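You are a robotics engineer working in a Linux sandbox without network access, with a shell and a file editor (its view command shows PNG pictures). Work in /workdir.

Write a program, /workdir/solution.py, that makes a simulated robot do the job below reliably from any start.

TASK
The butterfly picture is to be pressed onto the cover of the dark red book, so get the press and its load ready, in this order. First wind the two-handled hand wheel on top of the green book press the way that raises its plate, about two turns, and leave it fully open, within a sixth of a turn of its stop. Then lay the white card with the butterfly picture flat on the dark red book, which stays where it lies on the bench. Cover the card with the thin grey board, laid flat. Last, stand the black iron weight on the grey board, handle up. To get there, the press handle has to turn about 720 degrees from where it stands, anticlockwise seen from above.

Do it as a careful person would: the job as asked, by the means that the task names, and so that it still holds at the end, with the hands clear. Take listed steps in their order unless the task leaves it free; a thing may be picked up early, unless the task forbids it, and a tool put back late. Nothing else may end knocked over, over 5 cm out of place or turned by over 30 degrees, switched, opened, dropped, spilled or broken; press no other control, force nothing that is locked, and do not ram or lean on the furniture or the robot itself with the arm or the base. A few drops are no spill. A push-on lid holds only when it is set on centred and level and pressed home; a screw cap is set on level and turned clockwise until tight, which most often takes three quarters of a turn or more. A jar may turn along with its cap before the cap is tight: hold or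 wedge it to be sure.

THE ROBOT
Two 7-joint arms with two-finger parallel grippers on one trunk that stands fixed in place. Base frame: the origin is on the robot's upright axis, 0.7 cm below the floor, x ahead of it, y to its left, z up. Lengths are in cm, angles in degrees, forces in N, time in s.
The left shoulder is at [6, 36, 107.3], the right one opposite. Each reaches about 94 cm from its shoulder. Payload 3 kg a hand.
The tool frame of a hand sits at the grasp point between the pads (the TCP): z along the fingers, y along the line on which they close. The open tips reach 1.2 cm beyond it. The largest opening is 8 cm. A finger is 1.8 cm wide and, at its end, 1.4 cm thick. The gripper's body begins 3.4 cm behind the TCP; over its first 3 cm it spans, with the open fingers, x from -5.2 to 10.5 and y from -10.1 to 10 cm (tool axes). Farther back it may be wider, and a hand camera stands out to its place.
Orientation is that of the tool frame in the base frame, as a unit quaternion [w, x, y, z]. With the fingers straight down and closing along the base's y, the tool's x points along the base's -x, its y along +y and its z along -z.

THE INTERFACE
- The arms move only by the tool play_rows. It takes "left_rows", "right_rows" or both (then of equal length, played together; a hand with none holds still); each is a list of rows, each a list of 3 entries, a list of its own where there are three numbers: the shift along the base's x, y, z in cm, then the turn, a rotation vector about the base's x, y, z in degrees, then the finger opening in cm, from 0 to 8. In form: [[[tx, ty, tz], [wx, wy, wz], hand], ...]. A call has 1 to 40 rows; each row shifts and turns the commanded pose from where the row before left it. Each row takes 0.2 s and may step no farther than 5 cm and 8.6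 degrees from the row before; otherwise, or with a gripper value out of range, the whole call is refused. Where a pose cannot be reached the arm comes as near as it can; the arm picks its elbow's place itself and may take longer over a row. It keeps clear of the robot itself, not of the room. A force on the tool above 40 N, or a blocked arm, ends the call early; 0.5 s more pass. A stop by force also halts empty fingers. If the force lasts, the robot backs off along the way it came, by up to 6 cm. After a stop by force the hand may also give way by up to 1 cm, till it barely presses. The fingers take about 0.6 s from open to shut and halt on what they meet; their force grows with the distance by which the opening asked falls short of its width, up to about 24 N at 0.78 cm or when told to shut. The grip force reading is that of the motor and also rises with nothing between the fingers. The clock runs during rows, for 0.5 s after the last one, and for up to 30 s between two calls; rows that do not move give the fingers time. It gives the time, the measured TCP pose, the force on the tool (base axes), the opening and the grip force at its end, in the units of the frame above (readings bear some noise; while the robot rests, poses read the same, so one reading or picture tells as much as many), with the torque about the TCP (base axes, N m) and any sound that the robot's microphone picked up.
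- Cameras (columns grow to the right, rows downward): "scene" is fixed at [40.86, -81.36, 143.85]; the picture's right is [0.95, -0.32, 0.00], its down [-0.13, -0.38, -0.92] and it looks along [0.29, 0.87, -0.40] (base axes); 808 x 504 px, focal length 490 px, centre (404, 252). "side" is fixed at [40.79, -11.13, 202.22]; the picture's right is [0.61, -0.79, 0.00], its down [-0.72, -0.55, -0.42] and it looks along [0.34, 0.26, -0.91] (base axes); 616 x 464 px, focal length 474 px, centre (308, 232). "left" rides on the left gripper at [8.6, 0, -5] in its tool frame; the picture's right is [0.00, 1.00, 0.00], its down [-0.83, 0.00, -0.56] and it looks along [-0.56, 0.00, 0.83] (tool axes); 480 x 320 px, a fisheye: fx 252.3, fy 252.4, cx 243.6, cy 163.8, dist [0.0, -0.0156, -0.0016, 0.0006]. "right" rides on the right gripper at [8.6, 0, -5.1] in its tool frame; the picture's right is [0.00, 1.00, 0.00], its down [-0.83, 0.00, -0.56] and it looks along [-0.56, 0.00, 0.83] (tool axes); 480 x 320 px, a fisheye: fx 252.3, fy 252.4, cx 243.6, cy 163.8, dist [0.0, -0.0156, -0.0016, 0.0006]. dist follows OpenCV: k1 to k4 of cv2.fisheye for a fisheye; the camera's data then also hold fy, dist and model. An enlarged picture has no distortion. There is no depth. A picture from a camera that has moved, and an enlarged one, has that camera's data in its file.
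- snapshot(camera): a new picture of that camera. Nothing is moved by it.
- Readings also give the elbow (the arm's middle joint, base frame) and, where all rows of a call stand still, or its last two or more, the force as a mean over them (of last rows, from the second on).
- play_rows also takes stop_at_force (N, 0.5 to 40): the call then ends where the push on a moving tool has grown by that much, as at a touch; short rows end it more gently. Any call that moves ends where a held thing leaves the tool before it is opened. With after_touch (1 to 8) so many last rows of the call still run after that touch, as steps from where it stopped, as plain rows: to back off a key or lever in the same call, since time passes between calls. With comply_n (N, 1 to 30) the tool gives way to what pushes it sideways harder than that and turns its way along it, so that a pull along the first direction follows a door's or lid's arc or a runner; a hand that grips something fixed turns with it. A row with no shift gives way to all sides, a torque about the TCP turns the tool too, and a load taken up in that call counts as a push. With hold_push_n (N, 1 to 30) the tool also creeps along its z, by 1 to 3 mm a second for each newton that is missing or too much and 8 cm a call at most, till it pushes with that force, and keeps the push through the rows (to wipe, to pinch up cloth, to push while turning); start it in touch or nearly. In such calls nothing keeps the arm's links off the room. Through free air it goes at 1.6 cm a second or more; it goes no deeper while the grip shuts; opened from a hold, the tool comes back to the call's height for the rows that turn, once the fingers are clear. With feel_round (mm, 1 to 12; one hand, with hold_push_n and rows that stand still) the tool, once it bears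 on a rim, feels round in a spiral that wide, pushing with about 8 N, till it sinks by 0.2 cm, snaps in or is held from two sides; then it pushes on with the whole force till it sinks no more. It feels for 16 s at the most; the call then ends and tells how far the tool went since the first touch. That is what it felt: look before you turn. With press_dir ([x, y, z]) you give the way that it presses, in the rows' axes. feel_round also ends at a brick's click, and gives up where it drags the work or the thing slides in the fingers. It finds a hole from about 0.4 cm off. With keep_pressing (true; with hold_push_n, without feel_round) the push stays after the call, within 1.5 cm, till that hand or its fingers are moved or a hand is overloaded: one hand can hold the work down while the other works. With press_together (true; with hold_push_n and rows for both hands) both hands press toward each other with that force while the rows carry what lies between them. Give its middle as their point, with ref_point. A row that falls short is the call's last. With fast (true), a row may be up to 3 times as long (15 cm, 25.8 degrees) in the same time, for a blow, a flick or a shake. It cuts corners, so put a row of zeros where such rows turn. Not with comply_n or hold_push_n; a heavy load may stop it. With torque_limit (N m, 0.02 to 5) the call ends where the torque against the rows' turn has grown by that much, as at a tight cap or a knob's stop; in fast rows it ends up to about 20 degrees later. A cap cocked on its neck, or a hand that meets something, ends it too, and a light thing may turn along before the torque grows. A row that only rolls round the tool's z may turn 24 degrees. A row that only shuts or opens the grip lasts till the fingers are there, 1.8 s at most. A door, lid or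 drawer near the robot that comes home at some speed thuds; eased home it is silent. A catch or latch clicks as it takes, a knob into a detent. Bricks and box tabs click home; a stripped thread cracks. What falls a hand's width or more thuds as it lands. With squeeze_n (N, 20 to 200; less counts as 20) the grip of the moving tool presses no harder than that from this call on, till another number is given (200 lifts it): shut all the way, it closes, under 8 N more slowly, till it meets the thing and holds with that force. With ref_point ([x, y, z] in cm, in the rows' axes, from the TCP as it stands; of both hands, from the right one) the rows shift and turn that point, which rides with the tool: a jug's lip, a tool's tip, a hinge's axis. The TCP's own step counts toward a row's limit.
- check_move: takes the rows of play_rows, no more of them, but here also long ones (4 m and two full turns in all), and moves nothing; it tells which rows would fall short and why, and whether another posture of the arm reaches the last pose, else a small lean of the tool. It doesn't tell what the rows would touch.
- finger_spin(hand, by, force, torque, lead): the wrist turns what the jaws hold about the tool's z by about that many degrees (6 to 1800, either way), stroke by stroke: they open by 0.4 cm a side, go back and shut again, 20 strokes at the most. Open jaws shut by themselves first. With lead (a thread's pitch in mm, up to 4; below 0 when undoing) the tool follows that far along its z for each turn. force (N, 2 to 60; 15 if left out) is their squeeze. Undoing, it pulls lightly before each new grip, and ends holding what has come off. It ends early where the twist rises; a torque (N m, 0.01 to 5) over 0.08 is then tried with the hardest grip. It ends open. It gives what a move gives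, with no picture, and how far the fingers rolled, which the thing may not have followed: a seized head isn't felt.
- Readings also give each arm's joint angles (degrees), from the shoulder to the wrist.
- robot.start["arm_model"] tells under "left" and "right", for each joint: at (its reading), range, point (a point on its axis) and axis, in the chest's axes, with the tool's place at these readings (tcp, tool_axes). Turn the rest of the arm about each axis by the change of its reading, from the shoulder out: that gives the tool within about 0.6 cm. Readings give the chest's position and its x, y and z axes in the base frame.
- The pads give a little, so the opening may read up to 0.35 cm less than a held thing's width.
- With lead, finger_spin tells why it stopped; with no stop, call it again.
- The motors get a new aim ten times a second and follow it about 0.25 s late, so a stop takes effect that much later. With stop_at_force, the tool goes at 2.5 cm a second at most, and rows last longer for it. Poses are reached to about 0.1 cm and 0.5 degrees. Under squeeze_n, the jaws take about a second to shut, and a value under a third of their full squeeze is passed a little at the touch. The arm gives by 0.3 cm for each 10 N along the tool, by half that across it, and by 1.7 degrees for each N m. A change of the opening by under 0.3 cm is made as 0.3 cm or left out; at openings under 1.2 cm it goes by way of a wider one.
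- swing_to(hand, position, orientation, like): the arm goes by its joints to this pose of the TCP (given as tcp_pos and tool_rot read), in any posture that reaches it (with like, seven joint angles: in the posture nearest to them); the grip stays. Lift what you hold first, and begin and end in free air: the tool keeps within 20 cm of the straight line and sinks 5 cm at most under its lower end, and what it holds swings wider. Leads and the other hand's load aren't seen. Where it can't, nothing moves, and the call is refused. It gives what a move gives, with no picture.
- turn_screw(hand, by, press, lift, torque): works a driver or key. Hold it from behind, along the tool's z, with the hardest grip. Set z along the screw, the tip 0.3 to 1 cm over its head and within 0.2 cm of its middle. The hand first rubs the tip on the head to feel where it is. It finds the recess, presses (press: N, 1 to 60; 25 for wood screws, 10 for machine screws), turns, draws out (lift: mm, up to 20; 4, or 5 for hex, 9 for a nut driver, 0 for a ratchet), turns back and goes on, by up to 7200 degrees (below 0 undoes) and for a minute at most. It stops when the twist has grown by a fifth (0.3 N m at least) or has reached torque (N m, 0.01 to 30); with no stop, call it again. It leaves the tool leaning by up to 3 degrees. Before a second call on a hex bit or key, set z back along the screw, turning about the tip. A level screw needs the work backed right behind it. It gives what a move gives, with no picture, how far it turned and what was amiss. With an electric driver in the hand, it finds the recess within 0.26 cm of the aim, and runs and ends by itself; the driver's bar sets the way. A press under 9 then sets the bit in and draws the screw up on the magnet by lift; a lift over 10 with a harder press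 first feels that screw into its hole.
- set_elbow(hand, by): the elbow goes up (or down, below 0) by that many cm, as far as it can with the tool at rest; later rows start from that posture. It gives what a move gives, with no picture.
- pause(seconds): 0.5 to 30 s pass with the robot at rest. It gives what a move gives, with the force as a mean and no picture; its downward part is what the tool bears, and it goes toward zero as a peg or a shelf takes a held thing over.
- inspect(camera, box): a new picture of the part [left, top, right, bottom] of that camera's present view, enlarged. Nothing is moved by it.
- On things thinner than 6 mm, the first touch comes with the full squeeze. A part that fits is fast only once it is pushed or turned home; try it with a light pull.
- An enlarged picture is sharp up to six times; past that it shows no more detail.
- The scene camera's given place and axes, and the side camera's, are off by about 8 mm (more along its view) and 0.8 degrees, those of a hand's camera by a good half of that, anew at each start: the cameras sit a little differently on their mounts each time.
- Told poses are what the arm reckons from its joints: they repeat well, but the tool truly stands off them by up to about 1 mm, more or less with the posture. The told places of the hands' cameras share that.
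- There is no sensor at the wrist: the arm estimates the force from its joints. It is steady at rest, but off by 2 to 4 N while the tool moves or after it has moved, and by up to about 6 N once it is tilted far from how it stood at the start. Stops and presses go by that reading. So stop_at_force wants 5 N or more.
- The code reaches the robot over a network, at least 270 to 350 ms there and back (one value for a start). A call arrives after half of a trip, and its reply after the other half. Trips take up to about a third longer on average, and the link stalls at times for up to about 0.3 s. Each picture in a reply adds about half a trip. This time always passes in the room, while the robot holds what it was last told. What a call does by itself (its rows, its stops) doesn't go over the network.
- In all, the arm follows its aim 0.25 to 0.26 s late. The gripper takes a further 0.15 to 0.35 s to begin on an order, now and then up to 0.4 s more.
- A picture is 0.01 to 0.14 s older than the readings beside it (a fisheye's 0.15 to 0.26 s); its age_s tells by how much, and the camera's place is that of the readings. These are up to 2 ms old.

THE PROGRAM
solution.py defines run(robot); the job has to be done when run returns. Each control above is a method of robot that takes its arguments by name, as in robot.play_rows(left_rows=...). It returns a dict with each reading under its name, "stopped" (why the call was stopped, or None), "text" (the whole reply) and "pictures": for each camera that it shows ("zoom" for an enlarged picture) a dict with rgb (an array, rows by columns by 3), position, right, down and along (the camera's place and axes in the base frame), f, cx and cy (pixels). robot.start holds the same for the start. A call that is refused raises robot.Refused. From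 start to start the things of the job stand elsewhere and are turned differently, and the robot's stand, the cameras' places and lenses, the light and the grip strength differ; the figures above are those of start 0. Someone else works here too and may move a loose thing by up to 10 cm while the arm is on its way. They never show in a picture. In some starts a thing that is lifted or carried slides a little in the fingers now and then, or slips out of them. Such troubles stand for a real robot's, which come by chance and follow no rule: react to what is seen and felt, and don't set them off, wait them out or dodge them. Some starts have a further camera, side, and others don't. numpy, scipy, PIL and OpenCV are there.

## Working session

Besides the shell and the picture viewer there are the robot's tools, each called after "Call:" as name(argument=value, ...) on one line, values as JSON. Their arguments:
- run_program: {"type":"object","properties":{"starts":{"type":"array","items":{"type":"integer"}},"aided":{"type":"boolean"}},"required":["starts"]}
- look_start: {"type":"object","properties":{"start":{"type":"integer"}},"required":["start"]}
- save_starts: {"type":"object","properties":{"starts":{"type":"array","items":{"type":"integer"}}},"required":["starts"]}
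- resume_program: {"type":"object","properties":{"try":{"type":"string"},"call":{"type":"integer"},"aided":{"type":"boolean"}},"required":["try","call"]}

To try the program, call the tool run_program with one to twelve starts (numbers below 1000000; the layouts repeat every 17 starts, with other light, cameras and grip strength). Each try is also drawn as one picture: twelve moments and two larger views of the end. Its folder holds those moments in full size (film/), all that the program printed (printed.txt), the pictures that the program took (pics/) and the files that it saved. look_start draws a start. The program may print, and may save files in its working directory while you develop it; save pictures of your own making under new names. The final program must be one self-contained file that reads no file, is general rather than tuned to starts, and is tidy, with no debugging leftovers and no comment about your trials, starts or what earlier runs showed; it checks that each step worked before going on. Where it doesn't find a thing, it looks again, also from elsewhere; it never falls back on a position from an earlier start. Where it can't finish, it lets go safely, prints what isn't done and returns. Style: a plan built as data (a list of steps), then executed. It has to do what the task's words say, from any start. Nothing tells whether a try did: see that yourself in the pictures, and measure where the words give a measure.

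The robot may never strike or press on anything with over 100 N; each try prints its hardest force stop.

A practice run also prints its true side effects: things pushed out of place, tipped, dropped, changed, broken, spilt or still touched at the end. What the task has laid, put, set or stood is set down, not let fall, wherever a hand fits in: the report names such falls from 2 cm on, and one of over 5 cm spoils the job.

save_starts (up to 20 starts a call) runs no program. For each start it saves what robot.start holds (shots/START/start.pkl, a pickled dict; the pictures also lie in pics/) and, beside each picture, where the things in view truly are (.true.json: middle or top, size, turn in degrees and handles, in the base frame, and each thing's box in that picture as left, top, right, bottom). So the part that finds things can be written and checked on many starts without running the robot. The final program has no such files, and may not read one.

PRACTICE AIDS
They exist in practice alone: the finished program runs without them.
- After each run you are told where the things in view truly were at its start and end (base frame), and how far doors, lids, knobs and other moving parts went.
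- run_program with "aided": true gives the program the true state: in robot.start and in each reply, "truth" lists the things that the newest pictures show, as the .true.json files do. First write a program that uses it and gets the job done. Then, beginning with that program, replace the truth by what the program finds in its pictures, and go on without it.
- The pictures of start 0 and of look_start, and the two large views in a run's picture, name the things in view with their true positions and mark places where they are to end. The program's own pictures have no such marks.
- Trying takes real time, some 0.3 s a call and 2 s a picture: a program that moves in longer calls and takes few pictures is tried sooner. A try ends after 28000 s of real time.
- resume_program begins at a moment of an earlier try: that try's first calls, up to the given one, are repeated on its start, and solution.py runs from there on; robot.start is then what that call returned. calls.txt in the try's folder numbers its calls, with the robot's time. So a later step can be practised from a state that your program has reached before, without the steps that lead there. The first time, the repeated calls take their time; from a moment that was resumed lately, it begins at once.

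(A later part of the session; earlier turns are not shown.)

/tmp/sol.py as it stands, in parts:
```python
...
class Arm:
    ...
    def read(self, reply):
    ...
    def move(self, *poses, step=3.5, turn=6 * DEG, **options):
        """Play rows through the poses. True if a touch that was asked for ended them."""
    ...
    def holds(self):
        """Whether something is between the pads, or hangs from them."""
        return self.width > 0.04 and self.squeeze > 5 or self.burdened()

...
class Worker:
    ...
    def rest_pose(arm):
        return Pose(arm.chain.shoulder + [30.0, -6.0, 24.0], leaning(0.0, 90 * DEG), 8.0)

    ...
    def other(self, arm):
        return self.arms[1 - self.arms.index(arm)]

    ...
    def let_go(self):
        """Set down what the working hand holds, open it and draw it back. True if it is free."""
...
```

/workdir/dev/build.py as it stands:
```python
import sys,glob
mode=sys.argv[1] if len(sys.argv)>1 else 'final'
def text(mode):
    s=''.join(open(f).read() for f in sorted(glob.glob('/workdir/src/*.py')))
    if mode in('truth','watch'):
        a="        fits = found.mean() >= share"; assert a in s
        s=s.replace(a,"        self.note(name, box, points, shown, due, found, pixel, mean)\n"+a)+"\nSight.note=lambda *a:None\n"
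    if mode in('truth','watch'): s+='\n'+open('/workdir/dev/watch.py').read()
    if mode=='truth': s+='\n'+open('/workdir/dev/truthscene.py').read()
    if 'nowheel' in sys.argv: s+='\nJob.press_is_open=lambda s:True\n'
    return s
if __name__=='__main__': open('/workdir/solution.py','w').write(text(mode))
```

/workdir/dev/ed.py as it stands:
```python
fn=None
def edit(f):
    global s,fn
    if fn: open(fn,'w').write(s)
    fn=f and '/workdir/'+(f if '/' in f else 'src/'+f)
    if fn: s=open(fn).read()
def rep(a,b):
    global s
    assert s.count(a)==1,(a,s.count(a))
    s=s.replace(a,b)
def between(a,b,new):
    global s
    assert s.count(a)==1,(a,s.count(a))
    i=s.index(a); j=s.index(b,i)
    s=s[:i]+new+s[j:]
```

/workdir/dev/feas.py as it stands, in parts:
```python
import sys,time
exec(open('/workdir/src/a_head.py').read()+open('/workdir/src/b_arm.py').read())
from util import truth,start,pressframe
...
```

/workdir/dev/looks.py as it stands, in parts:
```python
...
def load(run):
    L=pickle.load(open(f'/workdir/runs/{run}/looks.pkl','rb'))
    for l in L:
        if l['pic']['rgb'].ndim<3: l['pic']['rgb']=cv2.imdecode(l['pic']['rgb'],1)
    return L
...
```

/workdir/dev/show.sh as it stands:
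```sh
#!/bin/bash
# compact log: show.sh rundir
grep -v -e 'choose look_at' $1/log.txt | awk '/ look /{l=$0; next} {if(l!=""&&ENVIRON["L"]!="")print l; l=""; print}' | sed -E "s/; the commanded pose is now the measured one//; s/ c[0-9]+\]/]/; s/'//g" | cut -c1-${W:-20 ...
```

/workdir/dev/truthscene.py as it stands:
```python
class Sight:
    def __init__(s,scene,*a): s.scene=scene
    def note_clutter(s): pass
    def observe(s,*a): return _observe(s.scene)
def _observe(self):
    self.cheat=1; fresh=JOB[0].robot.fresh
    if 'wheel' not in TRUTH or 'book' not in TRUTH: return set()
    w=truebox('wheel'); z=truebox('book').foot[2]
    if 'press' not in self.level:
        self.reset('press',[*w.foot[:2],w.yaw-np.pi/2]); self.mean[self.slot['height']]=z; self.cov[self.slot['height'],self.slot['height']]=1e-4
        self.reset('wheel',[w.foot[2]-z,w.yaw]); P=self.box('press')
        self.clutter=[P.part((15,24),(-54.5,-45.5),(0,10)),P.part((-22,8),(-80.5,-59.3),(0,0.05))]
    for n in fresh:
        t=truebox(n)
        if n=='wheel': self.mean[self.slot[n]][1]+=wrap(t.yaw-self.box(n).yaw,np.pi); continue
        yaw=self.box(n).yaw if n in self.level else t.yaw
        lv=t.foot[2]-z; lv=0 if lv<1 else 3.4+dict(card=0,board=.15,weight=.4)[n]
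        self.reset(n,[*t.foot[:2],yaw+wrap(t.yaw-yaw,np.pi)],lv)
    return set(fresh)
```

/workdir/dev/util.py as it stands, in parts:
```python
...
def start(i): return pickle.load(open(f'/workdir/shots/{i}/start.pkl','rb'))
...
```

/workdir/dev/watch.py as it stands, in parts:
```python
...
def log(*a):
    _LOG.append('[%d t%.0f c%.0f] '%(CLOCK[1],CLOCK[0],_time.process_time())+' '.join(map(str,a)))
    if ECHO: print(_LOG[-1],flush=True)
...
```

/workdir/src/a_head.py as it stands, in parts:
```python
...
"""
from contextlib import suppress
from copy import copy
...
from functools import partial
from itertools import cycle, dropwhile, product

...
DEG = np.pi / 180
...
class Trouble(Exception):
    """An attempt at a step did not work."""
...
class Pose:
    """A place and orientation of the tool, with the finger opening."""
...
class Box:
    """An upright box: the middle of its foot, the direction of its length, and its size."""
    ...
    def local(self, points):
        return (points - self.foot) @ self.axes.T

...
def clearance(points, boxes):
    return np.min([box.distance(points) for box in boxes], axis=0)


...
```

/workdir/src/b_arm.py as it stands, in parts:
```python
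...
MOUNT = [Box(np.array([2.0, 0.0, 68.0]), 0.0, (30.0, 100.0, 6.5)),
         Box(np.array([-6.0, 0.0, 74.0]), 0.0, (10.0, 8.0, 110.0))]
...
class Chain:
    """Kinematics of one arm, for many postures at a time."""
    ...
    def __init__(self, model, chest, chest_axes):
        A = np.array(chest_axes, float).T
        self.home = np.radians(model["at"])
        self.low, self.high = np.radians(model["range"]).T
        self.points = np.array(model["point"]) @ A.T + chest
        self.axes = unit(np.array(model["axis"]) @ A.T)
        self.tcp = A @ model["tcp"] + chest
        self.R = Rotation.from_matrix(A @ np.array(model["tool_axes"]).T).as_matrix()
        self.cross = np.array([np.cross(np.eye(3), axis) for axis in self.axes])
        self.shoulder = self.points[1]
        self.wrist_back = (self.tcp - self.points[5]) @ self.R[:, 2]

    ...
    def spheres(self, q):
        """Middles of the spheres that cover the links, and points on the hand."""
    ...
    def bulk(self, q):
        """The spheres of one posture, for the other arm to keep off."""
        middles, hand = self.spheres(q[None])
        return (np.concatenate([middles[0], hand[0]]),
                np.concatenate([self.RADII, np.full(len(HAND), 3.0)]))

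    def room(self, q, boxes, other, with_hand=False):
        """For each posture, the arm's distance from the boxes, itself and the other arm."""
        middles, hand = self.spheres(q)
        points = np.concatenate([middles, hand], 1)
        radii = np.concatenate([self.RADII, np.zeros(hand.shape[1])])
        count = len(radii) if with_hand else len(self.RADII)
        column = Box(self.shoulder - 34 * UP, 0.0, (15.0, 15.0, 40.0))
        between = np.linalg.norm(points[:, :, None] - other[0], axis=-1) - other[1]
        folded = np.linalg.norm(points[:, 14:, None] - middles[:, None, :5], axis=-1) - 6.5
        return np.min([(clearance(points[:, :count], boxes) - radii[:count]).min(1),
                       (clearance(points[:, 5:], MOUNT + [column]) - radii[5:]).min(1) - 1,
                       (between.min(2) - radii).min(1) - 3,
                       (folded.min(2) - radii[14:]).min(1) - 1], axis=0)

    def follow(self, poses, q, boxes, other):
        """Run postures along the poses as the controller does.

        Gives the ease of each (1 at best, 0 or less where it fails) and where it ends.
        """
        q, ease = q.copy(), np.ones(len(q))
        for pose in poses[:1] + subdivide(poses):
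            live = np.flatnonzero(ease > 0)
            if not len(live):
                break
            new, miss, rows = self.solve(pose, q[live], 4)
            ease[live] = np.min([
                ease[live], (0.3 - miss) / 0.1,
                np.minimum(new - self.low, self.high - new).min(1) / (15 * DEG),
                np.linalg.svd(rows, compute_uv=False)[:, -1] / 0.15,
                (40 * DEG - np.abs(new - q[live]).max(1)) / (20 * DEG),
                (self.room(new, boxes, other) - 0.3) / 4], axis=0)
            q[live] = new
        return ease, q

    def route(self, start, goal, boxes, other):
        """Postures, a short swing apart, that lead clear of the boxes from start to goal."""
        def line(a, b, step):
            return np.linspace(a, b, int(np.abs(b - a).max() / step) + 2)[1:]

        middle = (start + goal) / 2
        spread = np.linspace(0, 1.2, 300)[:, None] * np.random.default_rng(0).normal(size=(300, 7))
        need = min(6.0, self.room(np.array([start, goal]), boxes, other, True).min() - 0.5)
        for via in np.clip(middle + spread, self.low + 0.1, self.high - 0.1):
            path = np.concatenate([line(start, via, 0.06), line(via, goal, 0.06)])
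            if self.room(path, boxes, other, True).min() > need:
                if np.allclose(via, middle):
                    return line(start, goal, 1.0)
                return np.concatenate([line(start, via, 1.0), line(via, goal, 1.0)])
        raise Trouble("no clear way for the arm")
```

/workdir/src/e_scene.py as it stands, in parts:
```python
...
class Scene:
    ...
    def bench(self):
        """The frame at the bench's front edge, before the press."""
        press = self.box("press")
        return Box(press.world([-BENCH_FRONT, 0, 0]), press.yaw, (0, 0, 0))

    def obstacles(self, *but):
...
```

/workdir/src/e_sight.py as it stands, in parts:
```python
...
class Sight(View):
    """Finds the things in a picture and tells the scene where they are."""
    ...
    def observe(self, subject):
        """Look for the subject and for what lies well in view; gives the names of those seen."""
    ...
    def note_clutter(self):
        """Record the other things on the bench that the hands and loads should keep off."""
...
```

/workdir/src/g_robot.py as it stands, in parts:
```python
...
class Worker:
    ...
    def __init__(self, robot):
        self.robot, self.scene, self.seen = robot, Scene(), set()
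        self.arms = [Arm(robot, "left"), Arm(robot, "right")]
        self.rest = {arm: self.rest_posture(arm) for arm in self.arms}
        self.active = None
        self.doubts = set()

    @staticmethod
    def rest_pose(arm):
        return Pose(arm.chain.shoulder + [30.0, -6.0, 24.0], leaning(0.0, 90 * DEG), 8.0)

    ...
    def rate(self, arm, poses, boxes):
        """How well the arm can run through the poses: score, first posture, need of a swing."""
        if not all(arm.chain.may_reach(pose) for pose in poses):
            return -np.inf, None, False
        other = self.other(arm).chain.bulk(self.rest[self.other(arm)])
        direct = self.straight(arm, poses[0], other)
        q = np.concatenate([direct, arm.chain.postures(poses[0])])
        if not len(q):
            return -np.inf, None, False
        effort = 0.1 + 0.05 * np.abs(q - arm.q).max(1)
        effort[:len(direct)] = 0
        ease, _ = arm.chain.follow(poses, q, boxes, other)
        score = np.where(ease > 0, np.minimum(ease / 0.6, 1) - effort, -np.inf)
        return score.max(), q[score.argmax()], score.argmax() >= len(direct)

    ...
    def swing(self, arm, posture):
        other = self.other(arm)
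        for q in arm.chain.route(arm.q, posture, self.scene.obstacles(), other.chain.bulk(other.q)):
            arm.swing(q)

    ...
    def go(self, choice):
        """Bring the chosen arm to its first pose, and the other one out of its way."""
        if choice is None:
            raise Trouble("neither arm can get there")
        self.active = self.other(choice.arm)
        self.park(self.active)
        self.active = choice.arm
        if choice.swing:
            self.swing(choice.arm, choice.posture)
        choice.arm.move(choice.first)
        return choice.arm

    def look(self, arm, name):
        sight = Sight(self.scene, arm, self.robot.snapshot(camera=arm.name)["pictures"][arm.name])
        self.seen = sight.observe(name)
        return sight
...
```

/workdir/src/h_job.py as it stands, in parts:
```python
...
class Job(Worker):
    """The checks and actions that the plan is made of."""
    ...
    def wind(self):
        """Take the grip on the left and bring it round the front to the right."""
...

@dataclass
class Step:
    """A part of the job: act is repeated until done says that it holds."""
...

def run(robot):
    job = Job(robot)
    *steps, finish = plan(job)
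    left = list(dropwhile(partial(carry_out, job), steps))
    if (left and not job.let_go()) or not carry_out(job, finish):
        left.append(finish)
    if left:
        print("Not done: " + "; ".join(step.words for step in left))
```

Call:
run_program(starts=[73,77], aided=true)

```text
start 73: the program ran to its end; ended at 112 s after 48 calls; force stops 0; side effects: none; picture: runs/043_start73/film.png
truly, at the start (base frame, cm): press handle middle [82.6, 16.3, 108.9], turned to 720.0 degrees (shut 0.0, open 2340.0); mounted butterfly drawing middle [62.7, 18.7, 81.6], turned 96.0 degrees; red book middle [72.0, -12.6, 83.2], turned 85.0 degrees; cover board middle [57.8, -29.8, 81.7], turned 173.0 degrees; iron weight middle [72.1, -35.8, 85.4], turned -133.0 degrees
truly, at the end (base frame, cm): press handle middle [82.6, 16.3, 108.9], turned to 720.0 degrees (shut 0.0, open 2340.0); mounted butterfly drawing middle [62.7, 18.7, 81.6], turned 96.0 degrees; red book middle [72.0, -12.6, 83.2], turned 85.0 degrees; cover board middle [57.8, -29.8, 81.7], turned 173.0 degrees; iron weight middle [72.1, -35.8, 85.4], turned -133.0 degrees
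truly, parts that move: press handle turns from 0 (shut) to 2340 (open) degrees: 720 at the start, 720 to 720 on the way, 720 at the end; press platen slides from 0 (shut) to 65 (open) mm: 20 at the start, 20 to 20 on the way, 20 at the end
Done: find the press and its load
wind the press fully open: no clear way for the arm
wind the press fully open: no clear way for the arm
wind the press fully open: no clear way for the arm
wind the press fully open: no clear way for the arm
wind the press fully open: no clear way for the arm
wind the press fully open: no clear way for the arm
wind the press fully open: no clear way for the arm
wind the press fully open: no clear way for the arm
wind the press fully open: no clear way for the arm
wind the press fully open: no clear way for the arm
wind the press fully open: no clear way for the arm
wind the press fully open: no clear way for the arm
Done: take the hands clear
Not done: wind the press fully open; lay the card on the book; cover the card with the board; stand the weight on the board

start 77: the program ran to its end; ended at 647 s after 269 calls; force stops 0; side effects: none; picture: runs/043_start77/film.png
truly, at the start (base frame, cm): press handle middle [79.7, 25.9, 110.0], turned to 720.0 degrees (shut 0.0, open 2340.0); mounted butterfly drawing middle [60.8, 17.6, 82.7], turned 91.0 degrees; red book middle [68.3, -7.5, 84.4], turned 92.0 degrees; cover board middle [66.2, -21.4, 82.8], turned 91.0 degrees; iron weight middle [93.9, -9.5, 86.5], turned -135.0 degrees
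truly, at the end (base frame, cm): press handle middle [79.7, 25.9, 112.0], turned to 0.0 degrees (shut 0.0, open 2340.0); mounted butterfly drawing middle [67.7, -7.6, 86.1], turned 92.0 degrees; red book middle [68.3, -7.5, 84.4], turned 92.0 degrees; cover board middle [67.8, -7.7, 86.3], turned -179.0 degrees; iron weight middle [67.8, -7.7, 90.3], turned -91.0 degrees
truly, parts that move: press handle turns from 0 (shut) to 2340 (open) degrees: 720 at the start, 0 to 720.1 on the way, 0 at the end; press platen slides from 0 (shut) to 65 (open) mm: 20 at the start, 0 to 20 on the way, 0 at the end; left bench drawer slides from 0 (shut) to 320 (open) mm: 0 at the start, 0 to 0 on the way, 0 at the end; right bench drawer slides from 0 (shut) to 320 (open) mm: 0 at the start, 0 to 0 on the way, 0 at the end
Done: find the press and its load
Done: wind the press fully open
Done: lay the card on the book
Done: cover the card with the board
Done: stand the weight on the board
Done: take the hands clear
```

```bash
cd /workdir; L=1 dev/show.sh runs/043_start73 | head -12; echo; dev/show.sh runs/043_start77 | sed -n '/transfer_way/,$p' | head -30; ls runs/042_start77/pics | grep png | tr '\n' ' ' | sed 's/.png//g'
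```

```text
[21 t44]  look right wheel(25.00 -0.00 29.51 89.9)e[-0.12 -0.13 0.04 0.0]now 720.0 turned 0
[21 t44]  choose wind (0.70, left, swing 109, 1.92 -0.10 0.79)
[22 t49] TROUBLE wind no clear way for the arm
[22 t49] TROUBLE wind no clear way for the arm
[24 t54]  choose wind (0.75, left, swing 109, 1.92 -0.10 0.79)
[24 t54] TROUBLE wind no clear way for the arm
[24 t54] TROUBLE wind no clear way for the arm
[26 t59]  choose wind (0.75, left, swing 109, 1.92 -0.10 0.79)
[26 t59] TROUBLE wind no clear way for the arm
[26 t59] TROUBLE wind no clear way for the arm
[28 t64]  choose wind (0.75, left, swing 109, 1.92 -0.10 0.79)
[28 t64] TROUBLE wind no clear way for the arm

[151 t362]  choose transfer_way (0.80, left, , (1.90 -8.10 0.00 89.9) Hold(q1 a-0.0 s0 r1) 4.71)
[151 t362] slide card (6.03 -8.10 0.00 89.9) -> (1.90 -8.10 0.00 89.9)
[151 t362]  choose slide (0.88, left, , 1.00 0.00 0.01 1.50 1 6.50)
[157 t376]  touched card -0.14
[158 t380]  dragged [4.3 1.8 9.1] z -0.01
[161 t383]  choose transfer_way (1.00, left, , None Hold(q1 a0.0 s0 r1) 4.71)
[161 t383] transfer card
[169 t408]  carried card 0.16 21.2 [ 2.1 -0.9  1.9] to (9.71 -33.42 3.40 89.9)
[173 t417] slide card (10.75 -33.23 3.40 -89.0) -> (13.06 -33.24 3.40 -89.1)
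[173 t417]  choose slide (0.97, left, , 1.00 0.00 0.01 1.50 1 6.50)
[179 t432]  touched card 0.03
[180 t434]  dragged [-3.6  0.4  7.9] z -0.04
[183 t438] slide card (11.99 -33.30 3.40 -89.1) -> (13.04 -33.22 3.40 -89.1)
[183 t438]  choose slide (0.97, left, , 1.00 0.00 0.01 1.50 1 6.50)
[189 t450]  touched card 0.01
[190 t452]  dragged [-3.9 -0.1  9. ] z 0.00
[193 t455]  choose transfer_way (0.48, right, , (1.90 -47.05 0.00 0.1) Hold(q0 a0.0 s30 r1) 3.14)
[193 t455] slide board (10.87 -47.05 0.00 0.1) -> (1.90 -47.05 0.00 0.1)
[193 t455]  choose slide (0.95, right, , 1.00 1.00 0.01 1.50 1 6.50)
[200 t482]  touched board -0.06
[201 t487]  dragged [2.9 0.7 6.9] z 0.00
[204 t491]  choose transfer_way (0.73, right, , None Hold(q0 a-0.0 s30 r1) 3.14)
[204 t491] transfer board
[214 t524]  carried board 0.25 20.7 [-3.3  1.3 -0.2] to (12.74 -35.09 3.55 89.9)
[218 t533] slide board (12.58 -34.27 3.55 -89.1) -> (12.58 -33.30 3.55 -89.1)
[218 t533]  choose slide (0.97, right, , 1.00 0.00 0.01 1.50 1 6.50)
[224 t548]  touched board -0.05
[225 t550]  dragged [ 0.8 -1.1  4.8] z 0.01
[236 t572] stand
[236 t572]  choose stand None
000_left 000_right 000_scene 000_side 001_left 002_right 006_right 009_right 011_right 015_left 018_left 020_left 023_left 026_left 071_left 111_left 149_left 187_left 190_left 194_left 203_left 205_left 210_left 214_left 216_left 218_left 227_left 230_left 234_left 238_left 240_left 245_left 249_left 251_left 255_left 259_left 264_right 268_right 272_right 275_right 277_right 287_right 289_right 293_right 297_right 300_right 305_left 310_right 312_right 323_left 330_right 337_left 343_right 351_left 357_right 365_left 371_right 378_left 385_right 392_left 398_right 406_left 412_right 420_left 426_right 433_left 440_right 448_left 454_right 461_left 468_right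 475_left 481_right 489_left 495_right 502_left 508_right 516_left 522_right 
```

View /workdir/runs/042_start77/film.png

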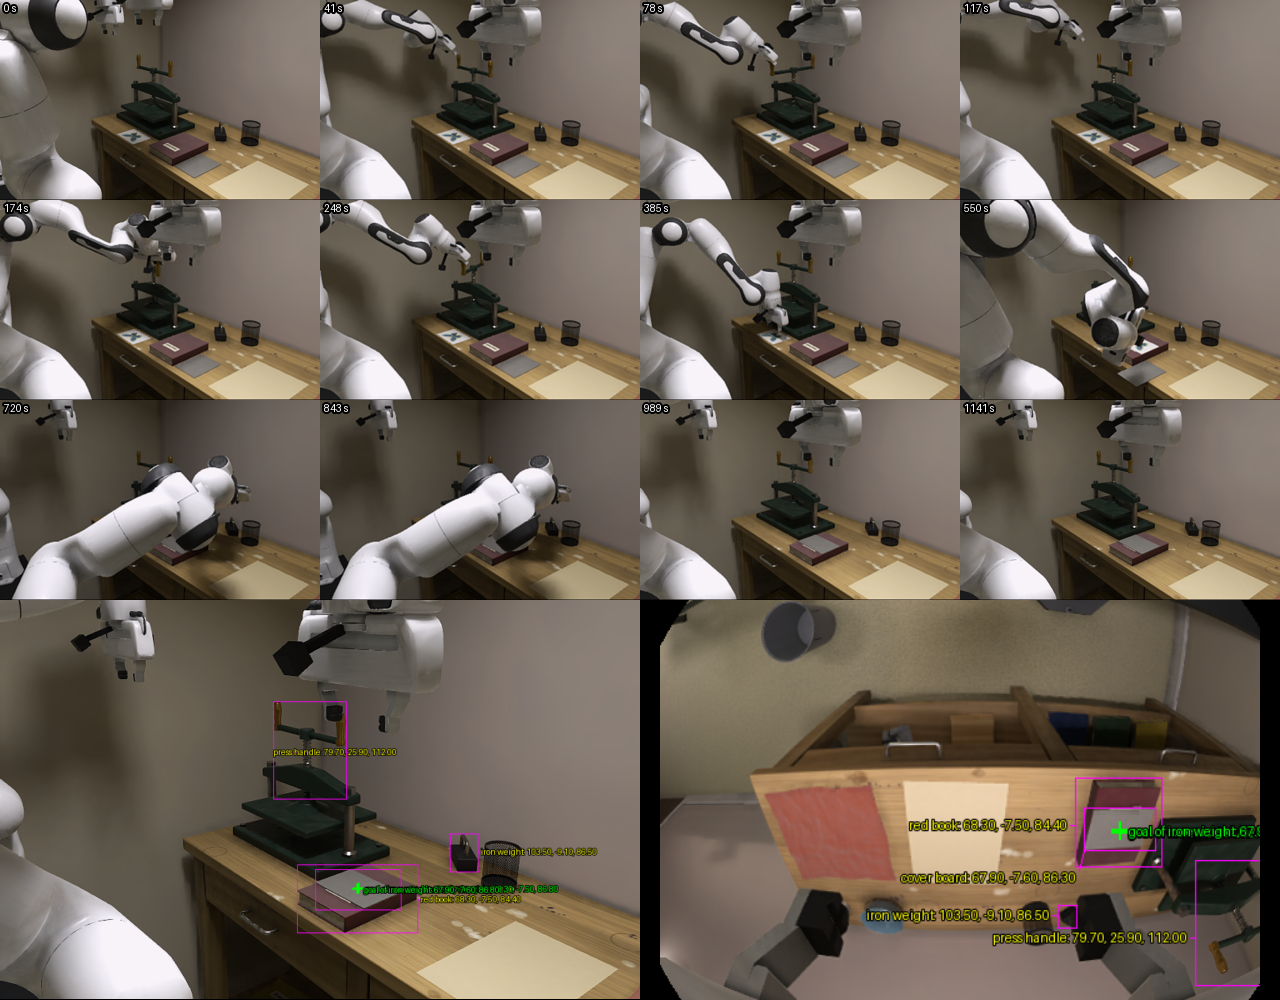

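```bash
cd /workdir; L=1 W=260 dev/show.sh runs/043_start77 | sed -n '/\[225 /,$p' | head -30
```

```text
[225 t550]  dragged [ 0.8 -1.1  4.8] z 0.01
[236 t572]  look right board(12.57 -33.35 3.55 -89.1)e[-0.01 0.09 -0.01 0.5] book(13.03 -33.19 0.00 1.0)e[-0.05 0.05 -0.06 -0.4] card(12.57 -33.29 3.40 -89.1)e[0.08 0.04 -0.06 -0.5] weight(38.74 -35.51 0.00 45.1)e[0.07 0.02 -0.06 0.8]
[236 t572] stand
[236 t572]  choose stand None
[236 t572]  choose fetch (0.70, right, swing 115, (33.74 -35.51 0.00 45.1) -195/0/195 R(17,35,+1))
[243 t587]  look right weight(38.66 -35.49 0.00 45.0)e[-0.03 0.03 -0.06 0.6]
[247 t595]  carried weight 0.98 21.1 [-0.4  1.  -2.8] to (33.78 -35.59 0.00 45.3)
[251 t604]  drew back 3.0 3.0 [-2.5  1.1 -1.8]
[253 t605]  look right board(12.55 -33.37 3.55 -89.2)e[-0.06 0.07 -0.02 0.5] book(13.02 -33.19 0.00 1.0)e[-0.09 0.05 -0.07 -0.4] card(12.57 -33.29 3.40 -89.1)e[0.06 0.05 -0.07 -0.5] weight(34.40 -35.44 0.00 44.8)e[-0.39 0.43 -0.07 6.4]
[253 t605] stand
[253 t605]  choose stand (0.76, right, , (12.55 -33.37 3.80 -89.2) -0.52 68/82 -1 3.60)
[257 t616]  look right weight(34.68 -35.65 0.00 40.3)e[-0.11 0.22 -0.07 1.9]
[261 t629]  carried weight 0.0 16.4 [ -0.6   1.  -13. ] to (12.37 -33.49 3.80 -89.7)
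[265 t639]  drew back 4.4 4.4 [-1.6  1.2 -2. ]
[267 t641]  look right board(12.56 -33.37 3.55 -89.2)e[-0.06 0.07 -0.02 0.5] book(13.02 -33.19 0.00 1.0)e[-0.10 0.05 -0.07 -0.4] card(12.57 -33.29 3.40 -89.1)e[0.06 0.05 0.03 -0.5] weight(12.52 -33.33 3.80 88.3)e[-0.10 0.11 0.03 -0.1]
[269 t647] TRUE card[0.6  0.08 3.3 ]-90/0 board[-0.1 -0.1  0.2]-1/0 weight[0.  0.  0.2]-2/0 wheel 0.0
[269 t647] end
```

Call:
save_starts(starts=[73])

```text
shots/73: start.pkl, pics/000_scene.true.json, pics/000_right.true.json, pics/000_left.true.json, pics/000_side.true.json
```

```bash
cd /workdir; cat runs/043_start73/log.txt | head -24 | cut -c1-170; head -30 runs/043_start73/calls.txt | tr '\n' ';'
```

```text
[1 t0 c2]  look left board(4.46 -48.64 0.00 88.3)e[-0.22 -1.17 0.31 0.9] book(16.90 -29.77 0.00 -0.1)e[-0.60 -0.50 0.31 0.6] card(5.07 0.63 0.00 -79.0)e[-0.79 -0.58 0.31 
[2 t0 c2]  look right board(4.49 -47.99 0.00 88.2)e[0.14 -0.45 -0.28 0.7] book(16.91 -29.36 0.00 -0.0)e[-0.19 -0.07 -0.28 0.4] card(5.07 1.01 0.00 -78.9)e[-0.28 -0.16 -0.
[2 t0 c2]  choose look_at ('0.95', 'right', '', '-1.04 1.57 1')
[5 t8 c2]  look right board(4.48 -47.86 0.00 88.2)e[-0.04 -0.29 -0.22 0.6] book(17.06 -29.25 0.00 0.1)e[-0.20 0.04 -0.22 0.5] weight(19.20 -52.50 0.00 52.3)e[-0.05 -0.11 
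[5 t8 c2]  choose look_at ('1.00', 'right', '', '0.88 1.57 1')
[7 t13 c2]  look right board(4.47 -47.71 0.00 88.2)e[0.06 -0.12 -0.15 0.5] book(17.08 -29.15 0.00 0.1)e[-0.05 0.14 -0.15 0.4] weight(19.19 -52.39 0.00 52.2)e[0.05 0.00 -0
[7 t13 c2]  choose look_at ('1.00', 'right', '', '-0.08 1.57 1')
[9 t17 c3]  look right board(4.46 -47.67 0.00 88.3)e[0.07 -0.10 -0.14 0.6] book(17.06 -29.16 0.00 -0.0)e[-0.06 0.13 -0.14 0.3] card(5.07 1.25 0.00 -78.9)e[-0.25 0.11 -0.1
[9 t17 c3]  choose look_at ('0.43', 'left', 'swing 53', '-0.17 1.31 1')
[14 t27 c3]  look left board(4.42 -47.66 0.00 88.3)e[0.08 -0.11 -0.11 0.7] book(17.05 -29.12 0.00 -0.1)e[-0.05 0.16 -0.11 0.3] card(5.05 1.33 0.00 -78.8)e[-0.27 0.17 -0.1
[14 t27 c3]  choose look_at ('0.88', 'left', '', '0.88 1.31 1')
[16 t31 c3]  look left book(17.06 -29.22 0.00 -0.0)e[-0.02 0.08 -0.14 0.1] card(5.05 1.18 0.00 -78.8)e[-0.13 0.08 -0.14 0.4]
[16 t31 c3]  choose look_at ('0.88', 'left', '', '-0.08 1.31 1')
[18 t34 c4]  look left board(4.45 -47.77 0.00 88.3)e[0.08 -0.16 -0.15 0.5] book(17.06 -29.21 0.00 -0.1)e[-0.00 0.08 -0.15 0.2] card(5.04 1.22 0.00 -78.8)e[-0.14 0.11 -0.1
[18 t34 c4]  choose look_at ('0.84', 'left', 'swing 70', '-0.08 0.79 1')
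[18 t34 c5]  choose look_at ('0.95', 'right', '', '0.61 0.79 1')
[21 t44 c5]  look right wheel(25.00 -0.00 29.51 89.9)e[-0.12 -0.13 0.04 0.0]now 720.0 turned 0
[21 t44 c6]  choose wind ('0.70', 'left', 'swing 109', '1.92 -0.10 0.79')
[22 t49 c8] TROUBLE wind no clear way for the arm
[22 t49 c8] TROUBLE wind no clear way for the arm
[24 t54 c8]  choose wind ('0.75', 'left', 'swing 109', '1.92 -0.10 0.79')
[24 t54 c10] TROUBLE wind no clear way for the arm
[24 t54 c10] TROUBLE wind no clear way for the arm
[26 t59 c11]  choose wind ('0.75', 'left', 'swing 109', '1.92 -0.10 0.79')
1 0.2 s snapshot;2 1.9 s snapshot;3 4.8 s swing_to;4 7.7 s play_rows;5 8.1 s snapshot;6 13.3 s play_rows;7 13.7 s snapshot;8 17.2 s play_rows;9 17.6 s snapshot;10 21.2 s play_rows;11 23.8 s swing_to;12 25.6 s swing_to;13 26.6 s play_rows;14 27.0 s snapshot;15 30.6 s play_rows;16 31.0 s snapshot;17 34.5 s play_rows;18 34.8 s snapshot;19 39.1 s swing_to;20 43.6 s play_rows;21 44.0 s snapshot;22 49.3 s play_rows;23 52.5 s pause;24 53.9 s play_rows;25 57.6 s pause;26 59.1 s play_rows;27 62.7 s pause;28 64.2 s play_rows;29 67.7 s pause;30 69.2 s play_rows;
```

```bash
cd /workdir/dev; cat > /tmp/q.py <<'E'
import sys; sys.path.insert(0,'/workdir/dev'); sys.argv=['x']
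from build import text
exec(text('watch')); from looks import load; from util import start
import types
L=load('043_start73'); s=start(73)
job=Job(types.SimpleNamespace(start=s)); sc=job.scene
for i,l in enumerate(L):
    v=Sight(sc,types.SimpleNamespace(name=l['name'],pose=Pose(l['pose'][0],l['pose'][1],8),width=l['pose'][2]),l['pic']); v.observe(l['subject']); 2<=i<8 and v.note_clutter()
print([(b.size,sc.bench.local(b.foot)) for b in sc.clutter])
for a in job.arms:
    a.q=job.rest[a]; a.pose=job.rest_pose(a); print(np.degrees(a.q))
def go(c):
    a=c.arm; o=job.other(a); ob=o.chain.bulk(o.q); print(np.degrees(c.posture))
    path=np.linspace(a.q,c.posture,12); boxes=sc.obstacles()
    print(a.chain.room(path,boxes,ob,True))
    far=[Box(np.array([500.,0,0]),0,(1,1,1))]
    print(a.chain.room(path,far,ob,True)); print(a.chain.room(path,far,(ob[0]+500,ob[1]),True))
    print(a.chain.room(path,boxes,(ob[0]+500,ob[1]),True))
    print(np.degrees(a.chain.route(a.q,c.posture,boxes,ob))); sys.exit()
job.go=go; job.wind()
E
python /tmp/q.py 2>&1 | tail -14
```

```text
[((8.0, 8.0, 10.0), array([ 43.06, -89.16,  -0.24])), ((8.0, 8.0, 10.0), array([ 44.46, -48.68,  -0.18])), ((30.0, 21.0, 0.05), array([ 18.08, -70.28,  -0.17]))]
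[ 13.72 -40.72  -1.38 119.8   -0.92 100.92  12.49]
[ -3.78 -40.87  -4.3  119.76  -2.86 101.02  -7.58]
[  82.5    52.83 -110.07  106.01   81.29   63.38  -49.2 ]
[ 0.98 -0.78 -1.45 -1.16 -2.12 -3.36 -5.04 -5.98 -5.71 -3.78 -1.06  2.44]
[16.86 17.63 18.41 18.7  18.69 18.36 17.04 15.87 15.   14.47 14.33 12.94]
[16.86 17.63 18.41 18.7  18.69 18.36 17.04 15.87 15.   14.47 14.33 12.94]
[ 0.98 -0.78 -1.45 -1.16 -2.12 -3.36 -5.04 -5.98 -5.71 -3.78 -1.06  2.44]
[[  30.64  -12.01  -10.51  102.23   33.25  104.58   11.6 ]
 [  47.56   16.7   -19.65   84.66   67.42  108.25   10.71]
 [  65.03   34.76  -64.86   95.34   74.35   85.81  -19.24]
 [  82.5    52.83 -110.07  106.01   81.29   63.38  -49.2 ]]
```

```bash
cd /workdir/dev; python - <<'E'
s=open('/tmp/q.py').read()
i=s.index("    far=[Box"); j=s.index("job.go=go")
s=s[:i]+"""    m,h=a.chain.spheres(path); np.set_printoptions(precision=0); print(np.c_[clearance(m,boxes)-a.chain.RADII,clearance(h,boxes).min(1)][::2]); print(sc.bench.local(a.chain.shoulder),sc.bench.local(m[0]).T, sc.bench.yaw/DEG); sys.exit()
"""+s[j:]
open('/tmp/q2.py','w').write(s)
E
python /tmp/q2.py 2>&1 | tail -10
```

```text
[ 0.98 -0.78 -1.45 -1.16 -2.12 -3.36 -5.04 -5.98 -5.71 -3.78 -1.06  2.44]
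[[14.  2.  7.  6.  5. 12.  1.  6.  7.  8. 15.  5. 17.  7. 13. 13. 13. 13.  8.]
 [14.  3.  7.  5.  4.  9. -1.  3.  3.  4.  9. -0. 10.  0.  4.  6.  8.  9.  7.]
 [13.  3.  8.  7.  6. 11.  0.  5.  4.  3.  7. -1.  6. -2. -1.  1.  4.  6.  6.]
 [12.  4. 10. 11. 12. 16.  6. 10.  8.  6.  8.  0.  4. -3. -5. -2.  0.  3.  4.]
 [11.  5. 13. 16. 19. 23. 13. 19. 15. 12. 11.  4.  5. -2. -6. -4. -2.  0. -1.]
 [10.  6. 16. 22. 27. 30. 23. 29. 25. 20. 18. 11. 11.  4.  0.  1.  2.  3. -1.]]
[-53.  13.  26.] [[-54. -52. -60. -66. -71. -68. -66. -66. -59. -53. -44. -42. -32. -31. -22. -22. -22. -22.]
 [  7.  19.  14.  15.  16.  10.  21.  16.  15.  14.   8.  17.   6.  16.  10.  10.  10.  10.]
 [ 26.  26.  34.  41.  47.  55.  55.  64.  65.  66.  68.  68.  70.  70.  74.  70.  66.  62.]] -4.923319776582483
```

```bash
cd /workdir/dev && cat > e_.py <<'E'
from ed import *
edit('b_arm.py')
rep('''"""For each posture, the arm's distance from the boxes, itself and the other arm."""''','''"""For each posture, each part's distances from the boxes, the robot and the other arm."""''')
between("        return np.min([(clearance(points[:, :count]","    def follow","""        return np.concatenate([clearance(points[:, :count], boxes) - radii[:count],
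                               clearance(points[:, 5:], MOUNT + [column]) - radii[5:] - 1,
                               between.min(2) - radii - 3, folded.min(2) - radii[14:] - 1], axis=1)

""")
rep("(self.room(new, boxes, other) - 0.3) / 4]","(self.room(new, boxes, other).min(1) - 0.3) / 4]")
between("        middle = (start + goal) / 2","        raise Trouble(\"no clear","""        def clear(q, wish):
            return np.all(self.room(q, boxes, other, True) > np.minimum(wish, at_ends), axis=1)

        # The wider the detour, the less room is wished for.
        at_ends = self.room(np.array([start, goal]), boxes, other, True).min(0) - 0.5
        widths = np.linspace(0, 1, 2000)[:, None]
        vias = (start + goal) / 2 + widths * np.random.default_rng(0).normal(size=(len(widths), 7))
        vias, wishes = np.clip(vias, self.low + 0.1, self.high - 0.1), 1 + 5 * (1 - widths) ** 3
        if clear(line(start, goal, 0.06), 5).all():
            return line(start, goal, 1.0)
        for via, wish in compress(zip(vias, wishes), clear(vias, wishes)):
            if all(clear(line(end, via, 0.06), wish).all() for end in (start, goal)):
                return np.concatenate([line(start, via, 1.0), line(via, goal, 1.0)])
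""")
edit('a_head.py')
rep("import cycle,","import compress, cycle,")
edit('g_robot.py')
rep("""        score = np.where(ease > 0, np.minimum(ease / 0.6, 1) - effort, -np.inf)
""","""        for posture in self.missed[arm]:
            effort += 0.5 * (np.abs(q - posture).max(1) < 25 * DEG)
        score = np.where(ease > 0, np.minimum(ease / 0.6, 1) - effort, -np.inf)
""")
rep("""        self.doubts = set()
""","""        self.doubts = set()
        self.missed = {arm: [] for arm in self.arms}        # postures that it could not get into
""")
rep("""        if choice.swing:
            self.swing(choice.arm, choice.posture)
        choice.arm.move(choice.first)
""","""        try:
            if choice.swing:
                self.swing(choice.arm, choice.posture)
            choice.arm.move(choice.first)
        except Trouble:
            self.missed[choice.arm].append(choice.posture)
            raise
""")
rep("[30.0, -6.0, 24.0]","[30.0, -8.0, 24.0]")
edit('dev/watch.py')
rep("_F=[]\n","""_F=[]
_rt=Chain.route
def _route(s,a,b,*k):
    t=_time.process_time()
    try: r=_rt(s,a,b,*k)
    except Trouble: log('  NOROUTE',np.degrees(a).round(),np.degrees(b).round()); raise
    P=np.concatenate([[a],r]); L=np.linalg.norm(np.diff(P,axis=0),axis=1).sum()/np.linalg.norm(b-a)
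    if L>1.001: log('  detour %.2f n%d cpu %.1f'%(L,len(r),_time.process_time()-t))
    return r
Chain.route=_route
""")
edit(None)
E
python e_.py; export OMP_NUM_THREADS=1; rm -f /tmp/f/log_*; (timeout 570 python fake.py 0 73 5 22 209 0 1 2 3 4 6 7 > /tmp/a.txt 2>&1 & timeout 570 python fake.py 0 8 9 10 11 12 13 14 15 16 1001 4242 > /tmp/b.txt 2>&1; wait); cut -c1-200 /tmp/a.txt /tmp/b.txt; grep -e detour -e NOROUTE /tmp/f/log_0_* | sed 's/.*log_0_//; s/.txt:\[[^]]*\]//' | tr '\n' ';'
```

```text
73 cpu 12 t 493 calls 236 slides 4 swings 6 miss 0 min score 0.56 []
5 cpu 11 t 502 calls 240 slides 4 swings 7 miss 0 min score 0.58 []
22 cpu 11 t 499 calls 237 slides 4 swings 4 miss 0 min score 0.64 []
209 cpu 11 t 500 calls 237 slides 4 swings 4 miss 0 min score 0.64 []
0 cpu 10 t 494 calls 234 slides 4 swings 4 miss 0 min score 0.75 []
1 cpu 18 t 513 calls 241 slides 4 swings 7 miss 0 min score 0.2 []
2 cpu 22 t 503 calls 237 slides 3 swings 7 miss 0 min score 0.21 []
3 cpu 25 t 507 calls 246 slides 5 swings 10 miss 0 min score -0.07 []
4 cpu 11 t 497 calls 234 slides 4 swings 4 miss 0 min score 0.72 []
6 cpu 10 t 496 calls 234 slides 4 swings 4 miss 0 min score 0.73 []
7 cpu 46 t 536 calls 254 slides 5 swings 10 miss 0 min score -0.48 []
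8 cpu 29 t 513 calls 245 slides 4 swings 10 miss 0 min score -0.71 []
9 cpu 21 t 517 calls 249 slides 4 swings 5 miss 0 min score 0.48 []
10 cpu 27 t 516 calls 241 slides 4 swings 6 miss 0 min score 0.34 []
11 cpu 15 t 502 calls 237 slides 4 swings 6 miss 0 min score 0.55 []
12 cpu 12 t 499 calls 236 slides 4 swings 4 miss 0 min score 0.4 []
13 cpu 12 t 482 calls 230 slides 4 swings 5 miss 0 min score 0.27 []
14 cpu 41 t 529 calls 252 slides 5 swings 13 miss 0 min score 0.0 []
15 cpu 18 t 486 calls 233 slides 4 swings 6 miss 0 min score 0.25 []
16 cpu 21 t 497 calls 233 slides 4 swings 4 miss 0 min score 0.33 []
1001 cpu 16 t 483 calls 231 slides 4 swings 5 miss 0 min score 0.26 []
4242 cpu 20 t 515 calls 248 slides 4 swings 5 miss 0 min score 0.48 []
1   detour 1.01 n3 cpu 0.3;1   detour 1.10 n4 cpu 1.6;10   detour 1.00 n2 cpu 0.3;10   detour 1.07 n4 cpu 2.1;1001   detour 1.15 n2 cpu 0.5;11   detour 1.00 n2 cpu 0.3;11   detour 1.11 n3 cpu 1.7;12   detour 1.01 n2 cpu 0.3;12   detour 1.32 n3 cpu 1.4;14   detour 1.00 n4 cpu 0.3;14   detour 1.06 n4 cpu 0.3;14   detour 1.01 n2 cpu 0.5;15   detour 1.06 n2 cpu 1.1;16   detour 1.05 n2 cpu 1.1;2   detour 1.00 n2 cpu 0.3;2   detour 1.01 n2 cpu 0.2;2   detour 1.01 n2 cpu 0.4;209   detour 1.00 n3 cpu 0.3;209   detour 1.06 n4 cpu 1.6;22   detour 1.01 n4 cpu 0.3;22   detour 1.11 n4 cpu 1.7;3   detour 1.04 n2 cpu 1.1;4   detour 1.02 n2 cpu 1.1;5   detour 1.00 n3 cpu 0.3;5   detour 1.02 n3 cpu 0.9;7   detour 1.12 n4 cpu 0.5;7   detour 1.07 n2 cpu 0.2;7   detour 1.01 n2 cpu 0.2;7   detour 1.02 n4 cpu 0.6;7   detour 1.02 n2 cpu 0.3;73   detour 1.00 n2 cpu 0.3;73   detour 1.06 n3 cpu 1.5;73   detour 1.01 n2 cpu 0.6;8   detour 1.00 n4 cpu 0.4;8   detour 1.00 n2 cpu 0.2;8   detour 1.01 n2 cpu 0.3;8   detour 1.06 n4 cpu 0.9;
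```

```bash
cd /workdir/dev && cat > e_.py <<'E'
from ed import *
edit('b_arm.py')
rep("widths * np.random.default_rng(0).normal(size=(len(widths), 7))","widths * self.random.normal(size=(len(widths), 7))")
rep("""        self.shoulder = self.points[1]
""","""        self.random = np.random.default_rng(0)
        self.shoulder = self.points[1]
""")
edit('h_job.py')
between("@dataclass\nclass Step:","def run(robot):",'''# ---------------------------------------------------------------- the plan

@dataclass
class Step:
    """A part of the job: act is repeated until done says that it holds."""
    words: str
    act: Callable
    tries: int
    done: Callable
    will_do: Callable = None    # a less neat result, accepted when no better is to be had


def plan(job):
    return [
        Step("find the press and its load", job.survey, 3, job.knows_bench),
        Step("wind the press fully open", job.wind, 16, job.press_is_open),
        Step("lay the card on the book", partial(job.lay, "card", "book"), 20,
             done=partial(job.lies_on, "card", "book", off=0.6, askew=4),
             will_do=partial(job.lies_on, "card", "book", off=2.5, askew=45)),
        Step("cover the card with the board", partial(job.lay, "board", "card"), 24,
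             done=partial(job.is_covered, off=0.25, askew=1.5), will_do=job.is_covered),
        Step("stand the weight on the board", job.weigh_down, 16, job.is_weighted),
        Step("take the hands clear", job.clear_hands, 3, job.hands_are_clear),
    ]


def carry_out(job, step):
    """Work at a step until it holds or attempt after attempt fails. True if it holds."""
    failures = 0
    for left in range(step.tries, -1, -1):
        stuck = left == 0 or failures >= 5
        try:
            if step.done() or (stuck and step.will_do and step.will_do()):
                print(f"Done: {step.words}")
                return True
            if stuck:
                break
            step.act()
            failures = 0
        except (Trouble, job.robot.Refused) as trouble:
            print(f"{step.words}: {trouble}")
            failures += 1
            if not job.let_go() or isinstance(trouble, Lost):
                break
    return False


''')
edit('a_head.py')
rep("from contextlib","from collections.abc import Callable\nfrom contextlib")
edit(None)
E
python e_.py; export OMP_NUM_THREADS=1; python fake.py 0 73 4 | cut -c1-150; python build.py watch
```

```text
73 cpu 10 t 496 calls 237 slides 4 swings 6 miss 0 min score 0.56 []
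4 cpu 10 t 500 calls 235 slides 4 swings 4 miss 0 min score 0.72 []
```

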